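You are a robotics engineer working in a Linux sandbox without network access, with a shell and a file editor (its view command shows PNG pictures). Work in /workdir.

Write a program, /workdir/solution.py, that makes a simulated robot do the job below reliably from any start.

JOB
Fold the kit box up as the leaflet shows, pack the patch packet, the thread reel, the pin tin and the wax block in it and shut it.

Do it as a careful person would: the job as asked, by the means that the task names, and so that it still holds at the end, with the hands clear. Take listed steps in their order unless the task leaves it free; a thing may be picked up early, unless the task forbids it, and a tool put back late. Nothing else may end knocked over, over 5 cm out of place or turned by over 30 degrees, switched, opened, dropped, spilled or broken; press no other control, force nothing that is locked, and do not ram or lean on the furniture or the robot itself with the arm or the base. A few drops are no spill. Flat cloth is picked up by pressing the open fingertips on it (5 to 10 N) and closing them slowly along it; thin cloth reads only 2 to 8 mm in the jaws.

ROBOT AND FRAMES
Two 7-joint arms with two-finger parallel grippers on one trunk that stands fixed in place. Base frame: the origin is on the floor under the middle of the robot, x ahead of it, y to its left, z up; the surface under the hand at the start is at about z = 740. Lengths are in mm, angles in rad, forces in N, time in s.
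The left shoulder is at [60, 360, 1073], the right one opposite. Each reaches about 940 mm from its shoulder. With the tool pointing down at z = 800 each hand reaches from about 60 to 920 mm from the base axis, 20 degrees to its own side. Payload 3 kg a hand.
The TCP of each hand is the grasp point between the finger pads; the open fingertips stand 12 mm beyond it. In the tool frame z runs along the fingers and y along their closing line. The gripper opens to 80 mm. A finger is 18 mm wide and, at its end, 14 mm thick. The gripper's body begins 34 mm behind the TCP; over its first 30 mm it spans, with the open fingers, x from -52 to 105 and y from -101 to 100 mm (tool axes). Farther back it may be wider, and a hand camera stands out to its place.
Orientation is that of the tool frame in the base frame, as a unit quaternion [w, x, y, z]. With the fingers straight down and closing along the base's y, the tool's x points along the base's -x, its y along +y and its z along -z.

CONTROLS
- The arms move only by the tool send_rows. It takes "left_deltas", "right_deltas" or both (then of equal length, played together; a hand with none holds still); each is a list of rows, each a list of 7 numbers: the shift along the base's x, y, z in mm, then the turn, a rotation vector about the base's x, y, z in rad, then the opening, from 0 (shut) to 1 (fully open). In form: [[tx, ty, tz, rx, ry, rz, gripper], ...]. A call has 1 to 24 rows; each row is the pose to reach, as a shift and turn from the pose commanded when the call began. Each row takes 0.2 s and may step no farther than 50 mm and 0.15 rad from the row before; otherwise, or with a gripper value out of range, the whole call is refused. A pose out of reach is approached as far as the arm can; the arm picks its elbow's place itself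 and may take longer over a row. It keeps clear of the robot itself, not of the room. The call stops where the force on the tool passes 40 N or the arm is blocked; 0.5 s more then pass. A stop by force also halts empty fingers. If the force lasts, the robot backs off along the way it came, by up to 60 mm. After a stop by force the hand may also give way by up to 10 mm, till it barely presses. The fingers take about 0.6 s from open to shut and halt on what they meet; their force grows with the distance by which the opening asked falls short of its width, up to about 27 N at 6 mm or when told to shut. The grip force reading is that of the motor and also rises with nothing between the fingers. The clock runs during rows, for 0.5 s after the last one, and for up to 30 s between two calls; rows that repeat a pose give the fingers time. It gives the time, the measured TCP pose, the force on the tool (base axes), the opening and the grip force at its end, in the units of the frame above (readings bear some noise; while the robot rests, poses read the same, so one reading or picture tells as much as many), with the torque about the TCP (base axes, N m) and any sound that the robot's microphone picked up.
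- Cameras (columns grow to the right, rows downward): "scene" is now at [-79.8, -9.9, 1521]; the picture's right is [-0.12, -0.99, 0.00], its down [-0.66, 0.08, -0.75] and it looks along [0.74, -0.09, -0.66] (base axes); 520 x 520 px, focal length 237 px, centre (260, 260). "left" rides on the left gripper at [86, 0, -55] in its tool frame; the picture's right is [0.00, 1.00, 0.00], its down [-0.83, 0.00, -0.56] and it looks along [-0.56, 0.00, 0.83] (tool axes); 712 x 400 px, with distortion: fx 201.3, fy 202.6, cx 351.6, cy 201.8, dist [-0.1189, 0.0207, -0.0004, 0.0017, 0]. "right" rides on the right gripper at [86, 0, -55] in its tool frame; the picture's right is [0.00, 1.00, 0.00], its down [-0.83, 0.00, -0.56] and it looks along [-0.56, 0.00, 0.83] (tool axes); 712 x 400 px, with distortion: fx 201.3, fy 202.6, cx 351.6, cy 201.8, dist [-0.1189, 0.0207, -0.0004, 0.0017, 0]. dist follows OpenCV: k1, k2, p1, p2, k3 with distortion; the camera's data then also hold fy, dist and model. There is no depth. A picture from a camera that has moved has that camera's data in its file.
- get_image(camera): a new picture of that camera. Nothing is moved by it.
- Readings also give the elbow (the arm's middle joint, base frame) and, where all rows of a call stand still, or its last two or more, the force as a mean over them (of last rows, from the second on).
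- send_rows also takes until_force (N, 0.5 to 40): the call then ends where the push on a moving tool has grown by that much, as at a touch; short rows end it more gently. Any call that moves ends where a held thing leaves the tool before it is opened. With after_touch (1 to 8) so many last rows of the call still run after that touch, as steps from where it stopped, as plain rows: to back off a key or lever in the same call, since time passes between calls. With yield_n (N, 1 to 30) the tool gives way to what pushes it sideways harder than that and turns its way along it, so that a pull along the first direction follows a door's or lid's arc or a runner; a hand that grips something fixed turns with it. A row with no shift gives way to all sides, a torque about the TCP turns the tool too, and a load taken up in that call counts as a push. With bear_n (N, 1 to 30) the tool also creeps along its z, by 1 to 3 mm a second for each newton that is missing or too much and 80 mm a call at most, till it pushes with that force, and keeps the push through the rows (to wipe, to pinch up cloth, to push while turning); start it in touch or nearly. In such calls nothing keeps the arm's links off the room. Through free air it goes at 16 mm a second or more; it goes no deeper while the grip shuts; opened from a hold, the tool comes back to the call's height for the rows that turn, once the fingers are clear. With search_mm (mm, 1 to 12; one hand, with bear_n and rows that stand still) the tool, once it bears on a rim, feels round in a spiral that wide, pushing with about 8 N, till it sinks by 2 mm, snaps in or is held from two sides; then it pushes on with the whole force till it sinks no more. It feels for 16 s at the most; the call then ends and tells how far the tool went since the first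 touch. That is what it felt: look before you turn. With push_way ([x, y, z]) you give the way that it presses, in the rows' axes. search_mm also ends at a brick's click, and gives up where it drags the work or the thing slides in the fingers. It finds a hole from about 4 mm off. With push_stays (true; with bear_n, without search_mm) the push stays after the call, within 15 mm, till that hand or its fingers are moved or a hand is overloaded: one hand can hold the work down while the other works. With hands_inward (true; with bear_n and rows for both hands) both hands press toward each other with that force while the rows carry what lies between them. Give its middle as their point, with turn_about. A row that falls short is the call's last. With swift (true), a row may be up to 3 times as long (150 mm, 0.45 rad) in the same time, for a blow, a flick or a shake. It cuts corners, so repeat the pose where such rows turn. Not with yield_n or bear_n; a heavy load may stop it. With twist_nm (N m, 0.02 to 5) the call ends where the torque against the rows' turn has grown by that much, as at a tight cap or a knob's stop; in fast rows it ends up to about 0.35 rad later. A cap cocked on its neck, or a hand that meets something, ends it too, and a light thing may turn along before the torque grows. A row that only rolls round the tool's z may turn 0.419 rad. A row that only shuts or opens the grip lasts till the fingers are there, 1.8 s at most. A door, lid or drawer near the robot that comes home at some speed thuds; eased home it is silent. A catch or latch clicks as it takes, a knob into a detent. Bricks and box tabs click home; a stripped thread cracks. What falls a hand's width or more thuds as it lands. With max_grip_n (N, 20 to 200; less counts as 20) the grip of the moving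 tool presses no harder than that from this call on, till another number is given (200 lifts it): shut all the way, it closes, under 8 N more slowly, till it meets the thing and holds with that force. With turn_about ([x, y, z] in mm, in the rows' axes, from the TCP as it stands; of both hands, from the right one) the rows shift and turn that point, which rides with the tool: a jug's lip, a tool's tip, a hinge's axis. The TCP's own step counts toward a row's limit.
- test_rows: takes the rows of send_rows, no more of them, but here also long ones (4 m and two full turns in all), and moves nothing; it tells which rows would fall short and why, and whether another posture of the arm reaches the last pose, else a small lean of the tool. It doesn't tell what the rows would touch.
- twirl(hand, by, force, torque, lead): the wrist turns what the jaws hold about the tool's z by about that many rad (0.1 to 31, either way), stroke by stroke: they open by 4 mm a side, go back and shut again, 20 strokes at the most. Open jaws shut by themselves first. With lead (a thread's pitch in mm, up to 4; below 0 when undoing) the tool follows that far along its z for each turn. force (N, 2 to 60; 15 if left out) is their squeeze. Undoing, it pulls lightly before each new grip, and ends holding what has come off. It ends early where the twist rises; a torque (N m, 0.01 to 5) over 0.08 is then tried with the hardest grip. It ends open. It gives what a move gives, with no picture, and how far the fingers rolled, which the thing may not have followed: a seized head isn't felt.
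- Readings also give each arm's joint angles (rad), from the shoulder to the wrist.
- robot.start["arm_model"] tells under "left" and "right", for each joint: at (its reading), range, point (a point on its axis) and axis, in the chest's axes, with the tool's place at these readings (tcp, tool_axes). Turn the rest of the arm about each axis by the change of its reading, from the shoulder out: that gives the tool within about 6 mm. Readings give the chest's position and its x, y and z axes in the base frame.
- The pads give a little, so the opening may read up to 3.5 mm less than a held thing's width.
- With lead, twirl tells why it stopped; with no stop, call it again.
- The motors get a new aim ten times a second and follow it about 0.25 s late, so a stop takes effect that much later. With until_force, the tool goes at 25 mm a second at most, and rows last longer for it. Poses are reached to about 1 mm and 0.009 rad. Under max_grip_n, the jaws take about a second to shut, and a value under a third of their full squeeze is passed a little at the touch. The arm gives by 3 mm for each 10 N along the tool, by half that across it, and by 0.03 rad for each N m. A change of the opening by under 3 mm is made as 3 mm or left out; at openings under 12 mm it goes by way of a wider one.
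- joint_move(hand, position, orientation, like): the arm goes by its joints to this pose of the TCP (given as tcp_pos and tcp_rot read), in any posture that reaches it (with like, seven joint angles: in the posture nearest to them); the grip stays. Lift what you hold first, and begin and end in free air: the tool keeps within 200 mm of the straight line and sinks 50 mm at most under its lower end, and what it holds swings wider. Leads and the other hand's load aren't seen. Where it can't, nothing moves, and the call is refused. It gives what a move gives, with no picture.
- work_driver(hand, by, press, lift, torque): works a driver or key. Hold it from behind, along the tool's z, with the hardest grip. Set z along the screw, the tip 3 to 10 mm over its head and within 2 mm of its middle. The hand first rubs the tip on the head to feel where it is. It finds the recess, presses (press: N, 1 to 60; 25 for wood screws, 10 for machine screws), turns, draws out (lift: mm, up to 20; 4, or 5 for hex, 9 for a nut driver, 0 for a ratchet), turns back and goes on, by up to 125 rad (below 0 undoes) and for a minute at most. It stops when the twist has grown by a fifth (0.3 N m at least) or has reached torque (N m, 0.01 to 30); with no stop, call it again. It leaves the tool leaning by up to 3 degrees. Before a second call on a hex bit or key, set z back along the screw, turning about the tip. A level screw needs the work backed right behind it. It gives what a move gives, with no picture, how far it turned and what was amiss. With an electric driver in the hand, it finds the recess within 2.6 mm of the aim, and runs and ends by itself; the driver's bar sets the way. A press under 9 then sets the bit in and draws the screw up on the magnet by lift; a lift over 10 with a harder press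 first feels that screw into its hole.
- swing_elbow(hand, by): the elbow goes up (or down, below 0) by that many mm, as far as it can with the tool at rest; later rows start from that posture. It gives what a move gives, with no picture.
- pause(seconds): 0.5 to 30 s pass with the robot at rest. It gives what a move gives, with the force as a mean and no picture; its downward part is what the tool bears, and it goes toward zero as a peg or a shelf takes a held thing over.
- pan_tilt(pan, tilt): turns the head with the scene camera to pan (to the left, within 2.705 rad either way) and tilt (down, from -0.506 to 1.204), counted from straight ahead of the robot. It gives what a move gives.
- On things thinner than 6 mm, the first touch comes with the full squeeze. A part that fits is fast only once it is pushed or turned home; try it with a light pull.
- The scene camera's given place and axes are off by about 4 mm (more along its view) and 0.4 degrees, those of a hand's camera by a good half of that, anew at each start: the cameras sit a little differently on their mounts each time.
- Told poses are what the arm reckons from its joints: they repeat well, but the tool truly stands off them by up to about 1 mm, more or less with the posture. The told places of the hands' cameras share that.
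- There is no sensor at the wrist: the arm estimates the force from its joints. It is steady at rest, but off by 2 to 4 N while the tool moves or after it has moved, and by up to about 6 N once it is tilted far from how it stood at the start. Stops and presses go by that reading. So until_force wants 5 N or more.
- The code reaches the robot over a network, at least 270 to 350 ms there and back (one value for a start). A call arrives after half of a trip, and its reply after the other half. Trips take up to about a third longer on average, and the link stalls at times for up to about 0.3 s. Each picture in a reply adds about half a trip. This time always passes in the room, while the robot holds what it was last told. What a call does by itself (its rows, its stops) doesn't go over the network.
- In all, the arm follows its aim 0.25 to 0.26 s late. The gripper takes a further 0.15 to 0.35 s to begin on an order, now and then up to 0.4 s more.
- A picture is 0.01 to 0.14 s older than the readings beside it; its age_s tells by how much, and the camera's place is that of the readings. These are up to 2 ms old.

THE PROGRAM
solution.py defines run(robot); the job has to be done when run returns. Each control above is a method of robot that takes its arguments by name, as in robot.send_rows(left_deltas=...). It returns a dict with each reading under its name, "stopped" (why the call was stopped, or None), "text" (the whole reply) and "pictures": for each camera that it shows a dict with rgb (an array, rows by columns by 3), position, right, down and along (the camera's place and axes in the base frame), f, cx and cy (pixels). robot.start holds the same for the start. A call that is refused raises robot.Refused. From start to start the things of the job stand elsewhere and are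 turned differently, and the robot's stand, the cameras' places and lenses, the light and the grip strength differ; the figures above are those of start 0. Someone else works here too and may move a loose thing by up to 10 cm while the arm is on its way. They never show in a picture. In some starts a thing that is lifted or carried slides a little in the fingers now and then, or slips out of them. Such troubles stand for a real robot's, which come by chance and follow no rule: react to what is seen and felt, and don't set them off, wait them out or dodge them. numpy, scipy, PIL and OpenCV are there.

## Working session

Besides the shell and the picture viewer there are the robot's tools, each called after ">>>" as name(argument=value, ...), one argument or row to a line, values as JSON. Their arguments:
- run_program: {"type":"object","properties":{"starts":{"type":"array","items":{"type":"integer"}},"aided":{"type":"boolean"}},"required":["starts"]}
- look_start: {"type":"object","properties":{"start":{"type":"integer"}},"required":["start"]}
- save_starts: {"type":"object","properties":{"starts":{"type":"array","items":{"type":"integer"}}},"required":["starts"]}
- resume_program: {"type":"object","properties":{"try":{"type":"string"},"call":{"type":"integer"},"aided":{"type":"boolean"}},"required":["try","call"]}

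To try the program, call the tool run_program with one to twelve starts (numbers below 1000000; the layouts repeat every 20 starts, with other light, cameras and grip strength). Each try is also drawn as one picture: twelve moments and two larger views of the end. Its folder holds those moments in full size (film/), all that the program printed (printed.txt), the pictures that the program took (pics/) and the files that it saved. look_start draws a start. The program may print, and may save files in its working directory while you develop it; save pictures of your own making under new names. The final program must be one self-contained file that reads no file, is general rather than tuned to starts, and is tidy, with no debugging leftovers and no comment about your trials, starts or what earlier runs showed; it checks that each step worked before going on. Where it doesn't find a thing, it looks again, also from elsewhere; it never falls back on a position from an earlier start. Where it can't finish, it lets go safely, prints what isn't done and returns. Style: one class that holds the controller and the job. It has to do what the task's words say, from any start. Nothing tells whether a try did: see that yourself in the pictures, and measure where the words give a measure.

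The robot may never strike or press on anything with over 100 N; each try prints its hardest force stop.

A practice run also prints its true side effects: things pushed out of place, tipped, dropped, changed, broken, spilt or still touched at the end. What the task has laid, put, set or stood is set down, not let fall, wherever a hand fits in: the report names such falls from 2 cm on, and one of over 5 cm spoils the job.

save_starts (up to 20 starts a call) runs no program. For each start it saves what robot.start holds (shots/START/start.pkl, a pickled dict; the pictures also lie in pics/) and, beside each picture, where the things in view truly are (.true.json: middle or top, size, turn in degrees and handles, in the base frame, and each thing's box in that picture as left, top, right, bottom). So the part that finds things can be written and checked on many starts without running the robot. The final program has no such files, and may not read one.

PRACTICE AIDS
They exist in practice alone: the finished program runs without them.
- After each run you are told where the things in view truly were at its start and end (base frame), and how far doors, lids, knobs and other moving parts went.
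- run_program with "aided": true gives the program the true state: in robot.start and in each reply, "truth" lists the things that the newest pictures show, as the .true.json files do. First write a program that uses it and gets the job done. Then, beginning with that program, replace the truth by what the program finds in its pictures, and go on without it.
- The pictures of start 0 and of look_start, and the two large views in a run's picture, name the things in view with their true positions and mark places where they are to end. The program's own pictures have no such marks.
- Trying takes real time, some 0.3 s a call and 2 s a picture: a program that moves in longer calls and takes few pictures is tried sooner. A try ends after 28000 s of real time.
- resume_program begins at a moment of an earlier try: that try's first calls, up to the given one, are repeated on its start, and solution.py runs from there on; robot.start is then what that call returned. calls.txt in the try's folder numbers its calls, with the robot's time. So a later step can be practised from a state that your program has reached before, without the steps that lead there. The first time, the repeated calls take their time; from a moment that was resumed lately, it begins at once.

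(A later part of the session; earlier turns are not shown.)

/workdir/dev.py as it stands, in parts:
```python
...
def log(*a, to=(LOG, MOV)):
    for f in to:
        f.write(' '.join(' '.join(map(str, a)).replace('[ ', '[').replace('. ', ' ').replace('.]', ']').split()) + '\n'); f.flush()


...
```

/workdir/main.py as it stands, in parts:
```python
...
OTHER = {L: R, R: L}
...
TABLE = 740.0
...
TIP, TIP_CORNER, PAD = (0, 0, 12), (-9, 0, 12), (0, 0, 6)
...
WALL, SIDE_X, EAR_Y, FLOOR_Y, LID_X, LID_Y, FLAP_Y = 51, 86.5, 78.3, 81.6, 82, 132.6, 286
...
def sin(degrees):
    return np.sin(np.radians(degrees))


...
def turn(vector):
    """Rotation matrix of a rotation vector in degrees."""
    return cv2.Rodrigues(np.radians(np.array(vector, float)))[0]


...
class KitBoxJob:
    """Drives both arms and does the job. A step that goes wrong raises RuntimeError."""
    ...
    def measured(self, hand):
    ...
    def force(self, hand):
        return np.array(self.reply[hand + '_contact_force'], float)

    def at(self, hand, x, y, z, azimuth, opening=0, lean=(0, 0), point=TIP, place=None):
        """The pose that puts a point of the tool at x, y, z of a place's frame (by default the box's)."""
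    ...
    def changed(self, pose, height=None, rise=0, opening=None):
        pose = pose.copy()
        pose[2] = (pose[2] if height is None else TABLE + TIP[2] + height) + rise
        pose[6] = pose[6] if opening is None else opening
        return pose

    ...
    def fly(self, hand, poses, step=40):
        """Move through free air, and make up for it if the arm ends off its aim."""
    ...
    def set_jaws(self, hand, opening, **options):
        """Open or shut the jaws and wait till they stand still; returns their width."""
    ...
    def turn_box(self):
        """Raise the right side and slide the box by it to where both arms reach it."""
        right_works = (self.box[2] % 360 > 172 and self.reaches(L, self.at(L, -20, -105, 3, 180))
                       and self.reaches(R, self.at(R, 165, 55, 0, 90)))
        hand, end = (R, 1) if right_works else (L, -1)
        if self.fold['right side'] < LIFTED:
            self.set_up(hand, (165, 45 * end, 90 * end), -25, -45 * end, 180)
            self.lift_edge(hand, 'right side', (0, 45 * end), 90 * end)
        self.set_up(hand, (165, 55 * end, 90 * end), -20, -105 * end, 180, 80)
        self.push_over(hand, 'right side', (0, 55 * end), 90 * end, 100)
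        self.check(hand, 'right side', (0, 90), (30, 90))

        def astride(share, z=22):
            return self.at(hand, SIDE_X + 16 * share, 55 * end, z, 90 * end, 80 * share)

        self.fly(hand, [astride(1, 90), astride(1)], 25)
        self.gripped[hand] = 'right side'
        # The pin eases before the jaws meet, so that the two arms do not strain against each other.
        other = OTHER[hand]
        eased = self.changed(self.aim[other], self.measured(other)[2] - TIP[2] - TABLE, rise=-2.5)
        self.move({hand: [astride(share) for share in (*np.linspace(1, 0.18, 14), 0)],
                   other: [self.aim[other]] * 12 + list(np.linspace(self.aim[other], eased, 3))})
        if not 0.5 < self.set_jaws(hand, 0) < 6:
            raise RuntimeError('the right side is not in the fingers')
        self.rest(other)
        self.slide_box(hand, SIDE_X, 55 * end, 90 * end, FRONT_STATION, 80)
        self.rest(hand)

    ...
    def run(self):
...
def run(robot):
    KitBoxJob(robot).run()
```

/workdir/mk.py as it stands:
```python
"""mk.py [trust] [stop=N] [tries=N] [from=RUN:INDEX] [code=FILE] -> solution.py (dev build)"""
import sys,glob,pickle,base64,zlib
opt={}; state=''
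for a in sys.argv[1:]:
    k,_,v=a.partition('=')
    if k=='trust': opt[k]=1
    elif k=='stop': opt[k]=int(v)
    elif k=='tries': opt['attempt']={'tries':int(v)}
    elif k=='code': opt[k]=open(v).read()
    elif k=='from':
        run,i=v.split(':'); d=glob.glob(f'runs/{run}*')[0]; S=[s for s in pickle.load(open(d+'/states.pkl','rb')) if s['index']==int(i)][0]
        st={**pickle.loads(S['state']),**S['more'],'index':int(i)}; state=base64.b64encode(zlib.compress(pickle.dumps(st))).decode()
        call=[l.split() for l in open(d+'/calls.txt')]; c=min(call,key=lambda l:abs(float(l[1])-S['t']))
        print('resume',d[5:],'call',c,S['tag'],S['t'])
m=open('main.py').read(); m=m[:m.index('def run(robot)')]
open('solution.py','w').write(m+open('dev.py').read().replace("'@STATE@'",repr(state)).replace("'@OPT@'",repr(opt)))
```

```bash
cd /workdir && cat > t_pinch.py <<'EOF'
def move(s, ways, *a, **k):
    if len(ways) == 2 and inspect.stack(0)[1].function == 'turn_box':
        for i in (0, 6, 8, 10, 12):
            KitBoxJob.move(s, {h: p[i:{0: 6, 12: 15}.get(i, i + 2)] for h, p in ways.items()}, *a, **k)
            B = turn([0, 0, -s.box[2]])
            log('PINCH', i, *[(h, (B @ s.force(h)).round()) for h in ways])
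    else:
        KitBoxJob.move(s, ways, *a, **k)
type(job).move = move
job.run()
EOF
python3 mk.py from=080_start56:4 stop=5 code=t_pinch.py
```

```text
resume 080_start56 call ['53', '106.9', 's', 'send_rows'] turn_box  106.9
```

>>> resume_program(
  try="080_start56",
  call=53,
)

```text
start 56: the program ran to its end; ended at 233 s after 59 calls; force stops 0; side effects: none; picture: runs/089_start56/film.png
truly, at the start (base frame, mm): kit box middle [520.0, -172.0, 741.0], turned -146.0 degrees; patch packet middle [400.0, 95.0, 750.0], turned 79.0 degrees; kit box inside top [521.0, -174.0, 743.0], turned -146.0 degrees; thread reel middle [778.0, 104.0, 754.0], turned 102.0 degrees; pin tin middle [535.0, 119.0, 749.0], turned -164.0 degrees; wax block middle [520.0, 212.0, 749.0], turned -26.0 degrees; kit box back wall middle [581.0, -261.0, 741.0], turned to -0.0 degrees (shut 90.0, open 0.0); kit box left back ear middle [673.0, -197.0, 741.0], turned to 0.0 degrees (shut 90.0, open 0.0); kit box left side middle [612.0, -109.0, 741.0], turned to 0.0 degrees (shut 90.0, open 0.0); kit box lid middle [638.0, -345.0, 741.0], turned to 0.0 degrees (shut 90.0, open 0.0); kit box left lid wing middle [724.0, -290.0, 741.0], turned to 0.0 degrees (shut 90.0, open 0.0); kit box right back ear middle [488.0, -324.0, 741.0], turned to 0.0 degrees (shut 90.0, open 0.0); folded teal t-shirt middle [444.0, 436.0, 791.0], turned -90.0 degrees; kit box right side middle [427.0, -236.0, 741.0], turned to 0.0 degrees (shut 90.0, open 0.0); box leaflet middle [874.0, -184.0, 873.0], turned -87.0 degrees; kit box right lid wing middle [556.0, -405.0, 741.0], turned to 0.0 degrees (shut 90.0, open 0.0)
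truly, at the end (base frame, mm): kit box middle [501.0, -136.0, 742.0], turned 180.0 degrees; patch packet middle [660.0, 200.0, 750.0], turned 110.0 degrees; kit box inside top [501.0, -137.0, 743.0], turned 180.0 degrees; thread reel middle [778.0, 104.0, 754.0], turned 102.0 degrees; pin tin middle [440.0, 240.0, 749.0], turned -134.0 degrees; wax block middle [520.0, 212.0, 749.0], turned -26.0 degrees; folded teal t-shirt middle [444.0, 436.0, 791.0], turned -90.0 degrees; folded teal t-shirt middle [446.0, 442.0, 771.0], turned -89.0 degrees; folded teal t-shirt middle [434.0, 436.0, 750.0], turned -91.0 degrees; kit box lid flap middle [500.0, -442.0, 742.0], turned to 0.0 degrees (shut 90.0, open 0.0); kit box right lid wing middle [399.0, -348.0, 742.0], turned to 0.0 degrees (shut 90.0, open 0.0); kit box lid middle [501.0, -345.0, 741.0], turned to 0.0 degrees (shut 90.0, open 0.0); kit box right back ear middle [398.0, -242.0, 761.0], turned to 0.0 degrees (shut 90.0, open 0.0); kit box left lid wing middle [602.0, -349.0, 742.0], turned to 0.2 degrees (shut 90.0, open 0.0); kit box back wall middle [501.0, -243.0, 742.0], turned to -0.0 degrees (shut 90.0, open 0.0); kit box left back ear middle [613.0, -243.0, 742.0], turned to 0.2 degrees (shut 90.0, open 0.0)
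truly, parts that move: kit box back wall turns from 90 (shut) to 0 (open) degrees: -0 at the start, -0 to -0 on the way, -0 at the end; kit box left back ear turns from 90 (shut) to 0 (open) degrees: 0 at the start, 0 to 0.2 on the way, 0.2 at the end; kit box left side turns from 90 (shut) to 0 (open) degrees: 0 at the start, 0 to 0.3 on the way, 0.3 at the end; kit box lid turns from 90 (shut) to 0 (open) degrees: 0 at the start, 0 to 0 on the way, 0 at the end; kit box left lid wing turns from 90 (shut) to 0 (open) degrees: 0 at the start, 0 to 0.2 on the way, 0.2 at the end; kit box right back ear turns from 90 (shut) to 0 (open) degrees: 0 at the start, 0 to 0 on the way, 0 at the end; kit box right side turns from 90 (shut) to 0 (open) degrees: 0 at the start, 0 to 95.5 on the way, 49.5 at the end; kit box right lid wing turns from 90 (shut) to 0 (open) degrees: 0 at the start, 0 to 0 on the way, 0 at the end
```

```bash
cd /workdir && d=$(ls -d runs/* | tail -1); grep "PINCH\|!!" $d/log.txt | cut -c1-150; python3 - <<'EOF'
s=open('main.py').read()
def rep(a,b):
    global s
    assert s.count(a)==1,(a,s.count(a))
    s=s.replace(a,b)
rep('''        def astride(share, z=22):
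            return self.at(hand, SIDE_X + 16 * share, 55 * end, z, 90 * end, 80 * share)

        self.fly(hand, [astride(1, 90), astride(1)], 25)
''','''        # The jaws rise with the side's edge as they shut, since it would bind on the pad.
        def astride(share):
            edge = WALL * max(sin(self.fold['right side']), np.sqrt(1 - share ** 2))
            return self.at(hand, SIDE_X + 16 * share, 55 * end, max(7, edge - 29), 90 * end, 80 * share)

        self.fly(hand, [self.changed(astride(1), 90), self.changed(astride(1), 25), astride(1)], 13)
''')
open('main.py','w').write(s)
EOF
python3 mk.py from=080_start56:4 stop=5 code=t_pinch.py
```

```text
PINCH 0 ('right', array([2., 0., -3])) ('left', array([-4., -8., 24]))
PINCH 6 ('right', array([3., 1., -1])) ('left', array([-4., -8., 24]))
PINCH 8 ('right', array([2., -0., -2])) ('left', array([-4., -8., 24]))
PINCH 10 ('right', array([2., 1., -2])) ('left', array([-4., -8., 24]))
PINCH 12 ('right', array([3., -0., 3])) ('left', array([-1., -0., 6]))
resume 080_start56 call ['53', '106.9', 's', 'send_rows'] turn_box  106.9
```

>>> resume_program(
  try="080_start56",
  call=53,
)

```text
start 56: the program ran to its end; ended at 233 s after 59 calls; force stops 0; side effects: none; picture: runs/090_start56/film.png
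truly, at the start (base frame, mm): kit box middle [520.0, -172.0, 741.0], turned -146.0 degrees; patch packet middle [400.0, 95.0, 750.0], turned 79.0 degrees; kit box inside top [521.0, -174.0, 743.0], turned -146.0 degrees; thread reel middle [778.0, 104.0, 754.0], turned 102.0 degrees; pin tin middle [535.0, 119.0, 749.0], turned -164.0 degrees; wax block middle [520.0, 212.0, 749.0], turned -26.0 degrees; kit box back wall middle [581.0, -261.0, 741.0], turned to -0.0 degrees (shut 90.0, open 0.0); kit box left back ear middle [673.0, -197.0, 741.0], turned to 0.0 degrees (shut 90.0, open 0.0); kit box left side middle [612.0, -109.0, 741.0], turned to 0.0 degrees (shut 90.0, open 0.0); kit box lid middle [638.0, -345.0, 741.0], turned to 0.0 degrees (shut 90.0, open 0.0); kit box left lid wing middle [724.0, -290.0, 741.0], turned to 0.0 degrees (shut 90.0, open 0.0); kit box right back ear middle [488.0, -324.0, 741.0], turned to 0.0 degrees (shut 90.0, open 0.0); folded teal t-shirt middle [444.0, 436.0, 791.0], turned -90.0 degrees; kit box right side middle [427.0, -236.0, 741.0], turned to 0.0 degrees (shut 90.0, open 0.0); box leaflet middle [874.0, -184.0, 873.0], turned -87.0 degrees; kit box right lid wing middle [556.0, -405.0, 741.0], turned to 0.0 degrees (shut 90.0, open 0.0)
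truly, at the end (base frame, mm): kit box middle [502.0, -136.0, 742.0], turned -180.0 degrees; patch packet middle [660.0, 200.0, 750.0], turned 110.0 degrees; kit box inside top [502.0, -137.0, 743.0], turned -180.0 degrees; thread reel middle [778.0, 104.0, 754.0], turned 102.0 degrees; pin tin middle [440.0, 240.0, 749.0], turned -134.0 degrees; wax block middle [520.0, 212.0, 749.0], turned -26.0 degrees; folded teal t-shirt middle [444.0, 436.0, 791.0], turned -90.0 degrees; folded teal t-shirt middle [446.0, 442.0, 771.0], turned -89.0 degrees; folded teal t-shirt middle [434.0, 436.0, 750.0], turned -91.0 degrees; kit box lid flap middle [504.0, -442.0, 742.0], turned to 0.0 degrees (shut 90.0, open 0.0); kit box right lid wing middle [401.0, -349.0, 742.0], turned to 0.0 degrees (shut 90.0, open 0.0); kit box lid middle [503.0, -345.0, 741.0], turned to 0.0 degrees (shut 90.0, open 0.0); kit box right back ear middle [400.0, -243.0, 761.0], turned to 0.0 degrees (shut 90.0, open 0.0); kit box left lid wing middle [605.0, -348.0, 742.0], turned to 0.4 degrees (shut 90.0, open 0.0); kit box back wall middle [503.0, -243.0, 742.0], turned to -0.0 degrees (shut 90.0, open 0.0); kit box left back ear middle [615.0, -242.0, 742.0], turned to 0.3 degrees (shut 90.0, open 0.0)
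truly, parts that move: kit box back wall turns from 90 (shut) to 0 (open) degrees: -0 at the start, -0.2 to 0.1 on the way, -0 at the end; kit box left back ear turns from 90 (shut) to 0 (open) degrees: 0 at the start, 0 to 0.3 on the way, 0.3 at the end; kit box left side turns from 90 (shut) to 0 (open) degrees: 0 at the start, 0 to 0.6 on the way, 0.6 at the end; kit box lid turns from 90 (shut) to 0 (open) degrees: 0 at the start, 0 to 0 on the way, 0 at the end; kit box left lid wing turns from 90 (shut) to 0 (open) degrees: 0 at the start, 0 to 0.4 on the way, 0.4 at the end; kit box right back ear turns from 90 (shut) to 0 (open) degrees: 0 at the start, 0 to 0 on the way, 0 at the end; kit box right side turns from 90 (shut) to 0 (open) degrees: 0 at the start, 0 to 94.3 on the way, 49.5 at the end; kit box right lid wing turns from 90 (shut) to 0 (open) degrees: 0 at the start, 0 to 0 on the way, 0 at the end
```

```bash
cd /workdir && d=$(ls -d runs/* | tail -1); grep "PINCH\|!!" $d/log.txt | cut -c1-150; grep "turn_box:12[6-9][0-9]<\|turn_box:13[0-9][0-9]<\|slide_box" $d/moves.txt | cut -c1-160 | head -5; tail -1 $d/log.txt
```

```text
PINCH 0 ('right', array([-0., 1., -1])) ('left', array([-3., -10., 26]))
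PINCH 6 ('right', array([-0., 1., -2])) ('left', array([-3., -10., 26]))
PINCH 8 ('right', array([2., 2., -2])) ('left', array([-3., -10., 26]))
PINCH 10 ('right', array([2., 2., -2])) ('left', array([-3., -10., 26]))
PINCH 12 ('right', array([2., 2., 1])) ('left', array([-3., -1., 6]))
202.1 turn_box:1342<<module>:10 l[-19.3 -104.8 3.2] e[0.2 0.3 10.2] F[-3 -10 26] w79.8 g0 r[98.3 54.9 9.3] e[0.8 -0.1 0.1] F[-0 1 -1] w55.1 g0 | [521.3 -173.2 2
203.8 turn_box:1342<<module>:10 l[-19.4 -104.7 3.2] e[0.1 0.4 10.2] F[-3 -10 26] w79.8 g0 r[95.6 55 13.3] e[0.2 -0.1 -0 ] F[-0 1 -2] w44.8 g0 | [521.3 -173.2 21
205.1 turn_box:1342<<module>:10 l[-19.4 -104.7 3.2] e[0.1 0.4 10.2] F[-3 -10 26] w79.8 g0 r[94.1 54.8 17.3] e[0.7 -0.2 0.3] F[2 2 -2] w35.0 g1 | [521.3 -173.2 2
206.9 turn_box:1342<<module>:10 l[-19.3 -104.7 3.2] e[0.2 0.5 10.2] F[-3 -10 26] w79.8 g0 r[92.5 55 19.7] e[1.1 -0 0.1] F[2 2 -2] w24.3 g1 | [521.3 -173.2 215.9
208.3 turn_box:1342<<module>:10 l[-19.3 -104.2 3.5] e[0.2 1 2.8] F[-3 -1 6] w79.8 g0 r[87.2 56 21.2] e[0.7 1 -0.8] F[2 2 1] w2.7 g39 | [521.3 -173.2 215.9]
[502.9 -135.6 180.1]
```

```bash
cd /workdir && python3 - <<'EOF'
s=open('main.py').read()
def rep(a,b):
    global s
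    assert s.count(a)==1,(a,s.count(a))
    s=s.replace(a,b)
a=s.index("        # The jaws rise with the side's edge"); b=s.index("        if not 0.5 < self.set_jaws(hand, 0) < 6:\n            raise RuntimeError('the right side")
s=s[:a]+'''        def astride(share, z=22):
            return self.at(hand, SIDE_X + 16 * share, 55 * end, z, 90 * end, 80 * share)

        # The pin eases before the jaws shut, so that the two arms do not strain against each other.
        other = OTHER[hand]
        self.move({other: [self.changed(self.aim[other], self.measured(other)[2] - TIP[2] - TABLE, rise=-2.5)]}, 2)
        self.fly(hand, [astride(1, 90), astride(1)], 25)
        self.gripped[hand] = 'right side'
        self.move({hand: [astride(share) for share in (*np.linspace(1, 0.18, 14), 0)]})
'''+s[b:]
open('main.py','w').write(s)
EOF
awk 'length>120' main.py; diff old/main_v15.py main.py | grep -c '^[<>]'; cp main.py old/main_v16.py; cp main.py solution.py; python3 -c "import solution"; grep -n "open(\|truth\|pickle\|TODO\|debug" solution.py; sed -n '/def perched/,/def sighting/p;/def take_off_wall/,/def clear_table/p' solution.py
```

```text
93
    def perched(self, points, perch):
        """Points of a thing, in the base frame, if it is at this X, Y, Z, slope and yaw in the box frame."""
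        return placed(points @ (turn([-perch[3], 0, 0]) @ turn([0, 0, perch[4]])).T + perch[:3], self.box)

    def find_perch(self, name):
        """Look whether a thing sits on the front wall or leans on it; returns how, or None."""
        lie, x, views = self.lie[name], SLOTS[name][0], []
        for y, azimuth in ((-10, 270), (-90, 0), (-150, 270)):
            self.travel(L, self.at(L, x, y, 170, azimuth, 80))
            views.append(self.view(L))

        def model(perch):
            return [(view, colour, [self.perched(solid, perch) for solid in solids])
                    for view in views for colour, solids in lie.looks.items()]

        def fitted(y, z, slope):
            perch, share = self.fit(model, (x, y - EAR_Y, z, slope, 270 - lie.grips[0][0]), (8, 12, 12, 12, 8), 24)
            filled = [cv2.mean(np.uint8(view[colour] > 0), self.outline(view, solids))[0]
                      for view, colour, solids in model(perch)]
            return share + np.mean(filled), perch

        length = np.ptp(lie.solid[:, 0])
        guesses = [(0, WALL + 2 * MID, 0)] + [(y + np.sign(y) * length / 2, MID, 0) for y in range(-50, 51, 20)]
        for side, slope in itertools.product((1, -1), (24, 28, 33, 40, 52, 66, 82)):
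            out = FRONT_THICKNESS / 2 + (min(length, WALL / sin(slope)) - length / 2) * cos(slope)
            guesses.append((side * out, MID + length / 2 * sin(slope), side * slope))
        sure, perch = max((fitted(*guess) for guess in guesses), key=lambda result: result[0])
        least = 0.85 if lie is PACKET else 1.3      # the packet hardly stands out from the card
        return perch if sure > least and self.perched(lie.solid, perch)[:, 2].max() > TABLE + 53 else None

    def sighting(self, views, name, lie, area):
    def take_off_wall(self, name, perch):
        """Take a thing that has slipped onto the front wall, level it and lay it on the table."""
        azimuth, width, shift = self.lie[name].grips[0]
        shift *= np.clip(perch[3] / 25, -1, 1)
        middle = self.lie[name].solid.mean(axis=0)
        spot = self.perched(middle + (*shift * way(azimuth), 0), perch)
        place, points = np.array([*spot[:2], self.box[2] + perch[4]]), self.obstacles(name, self.things)

        def taking(lean, off=0, opening=width + 18):
            return self.at(L, 0, 0, spot[2] - TABLE, azimuth, opening, -lean * way(azimuth), (0, 0, 7 + off), place)

        leans = [lean for lean in range(-40, 41, 2) if self.clearance(taking(lean), points) > 1]
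        if not leans:
            raise RuntimeError(f'the hand finds no room at the {name}')
        lean = min(leans, key=lambda lean: abs(lean - perch[3]))
        grip = Grip(azimuth, width, np.clip(perch[3] - lean, -46, 28), 9, shift, middle[2] - 5)
        self.fly(L, [self.changed(taking(lean, 45), 150), taking(lean, 45)], 25)
        self.move({L: [taking(lean)]}, 5, until_force=10)
        self.things[name], self.gripped[L] = place, name
        self.set_jaws(L, 0, max_grip_n=20)
        self.check_grip(grip)
        self.move({L: [taking(lean, 15, 0), self.changed(taking(lean, 15, 0), OVER_WALL + 10)]}, 5)
        self.park(name, grip)

    def clear_table(self):
```

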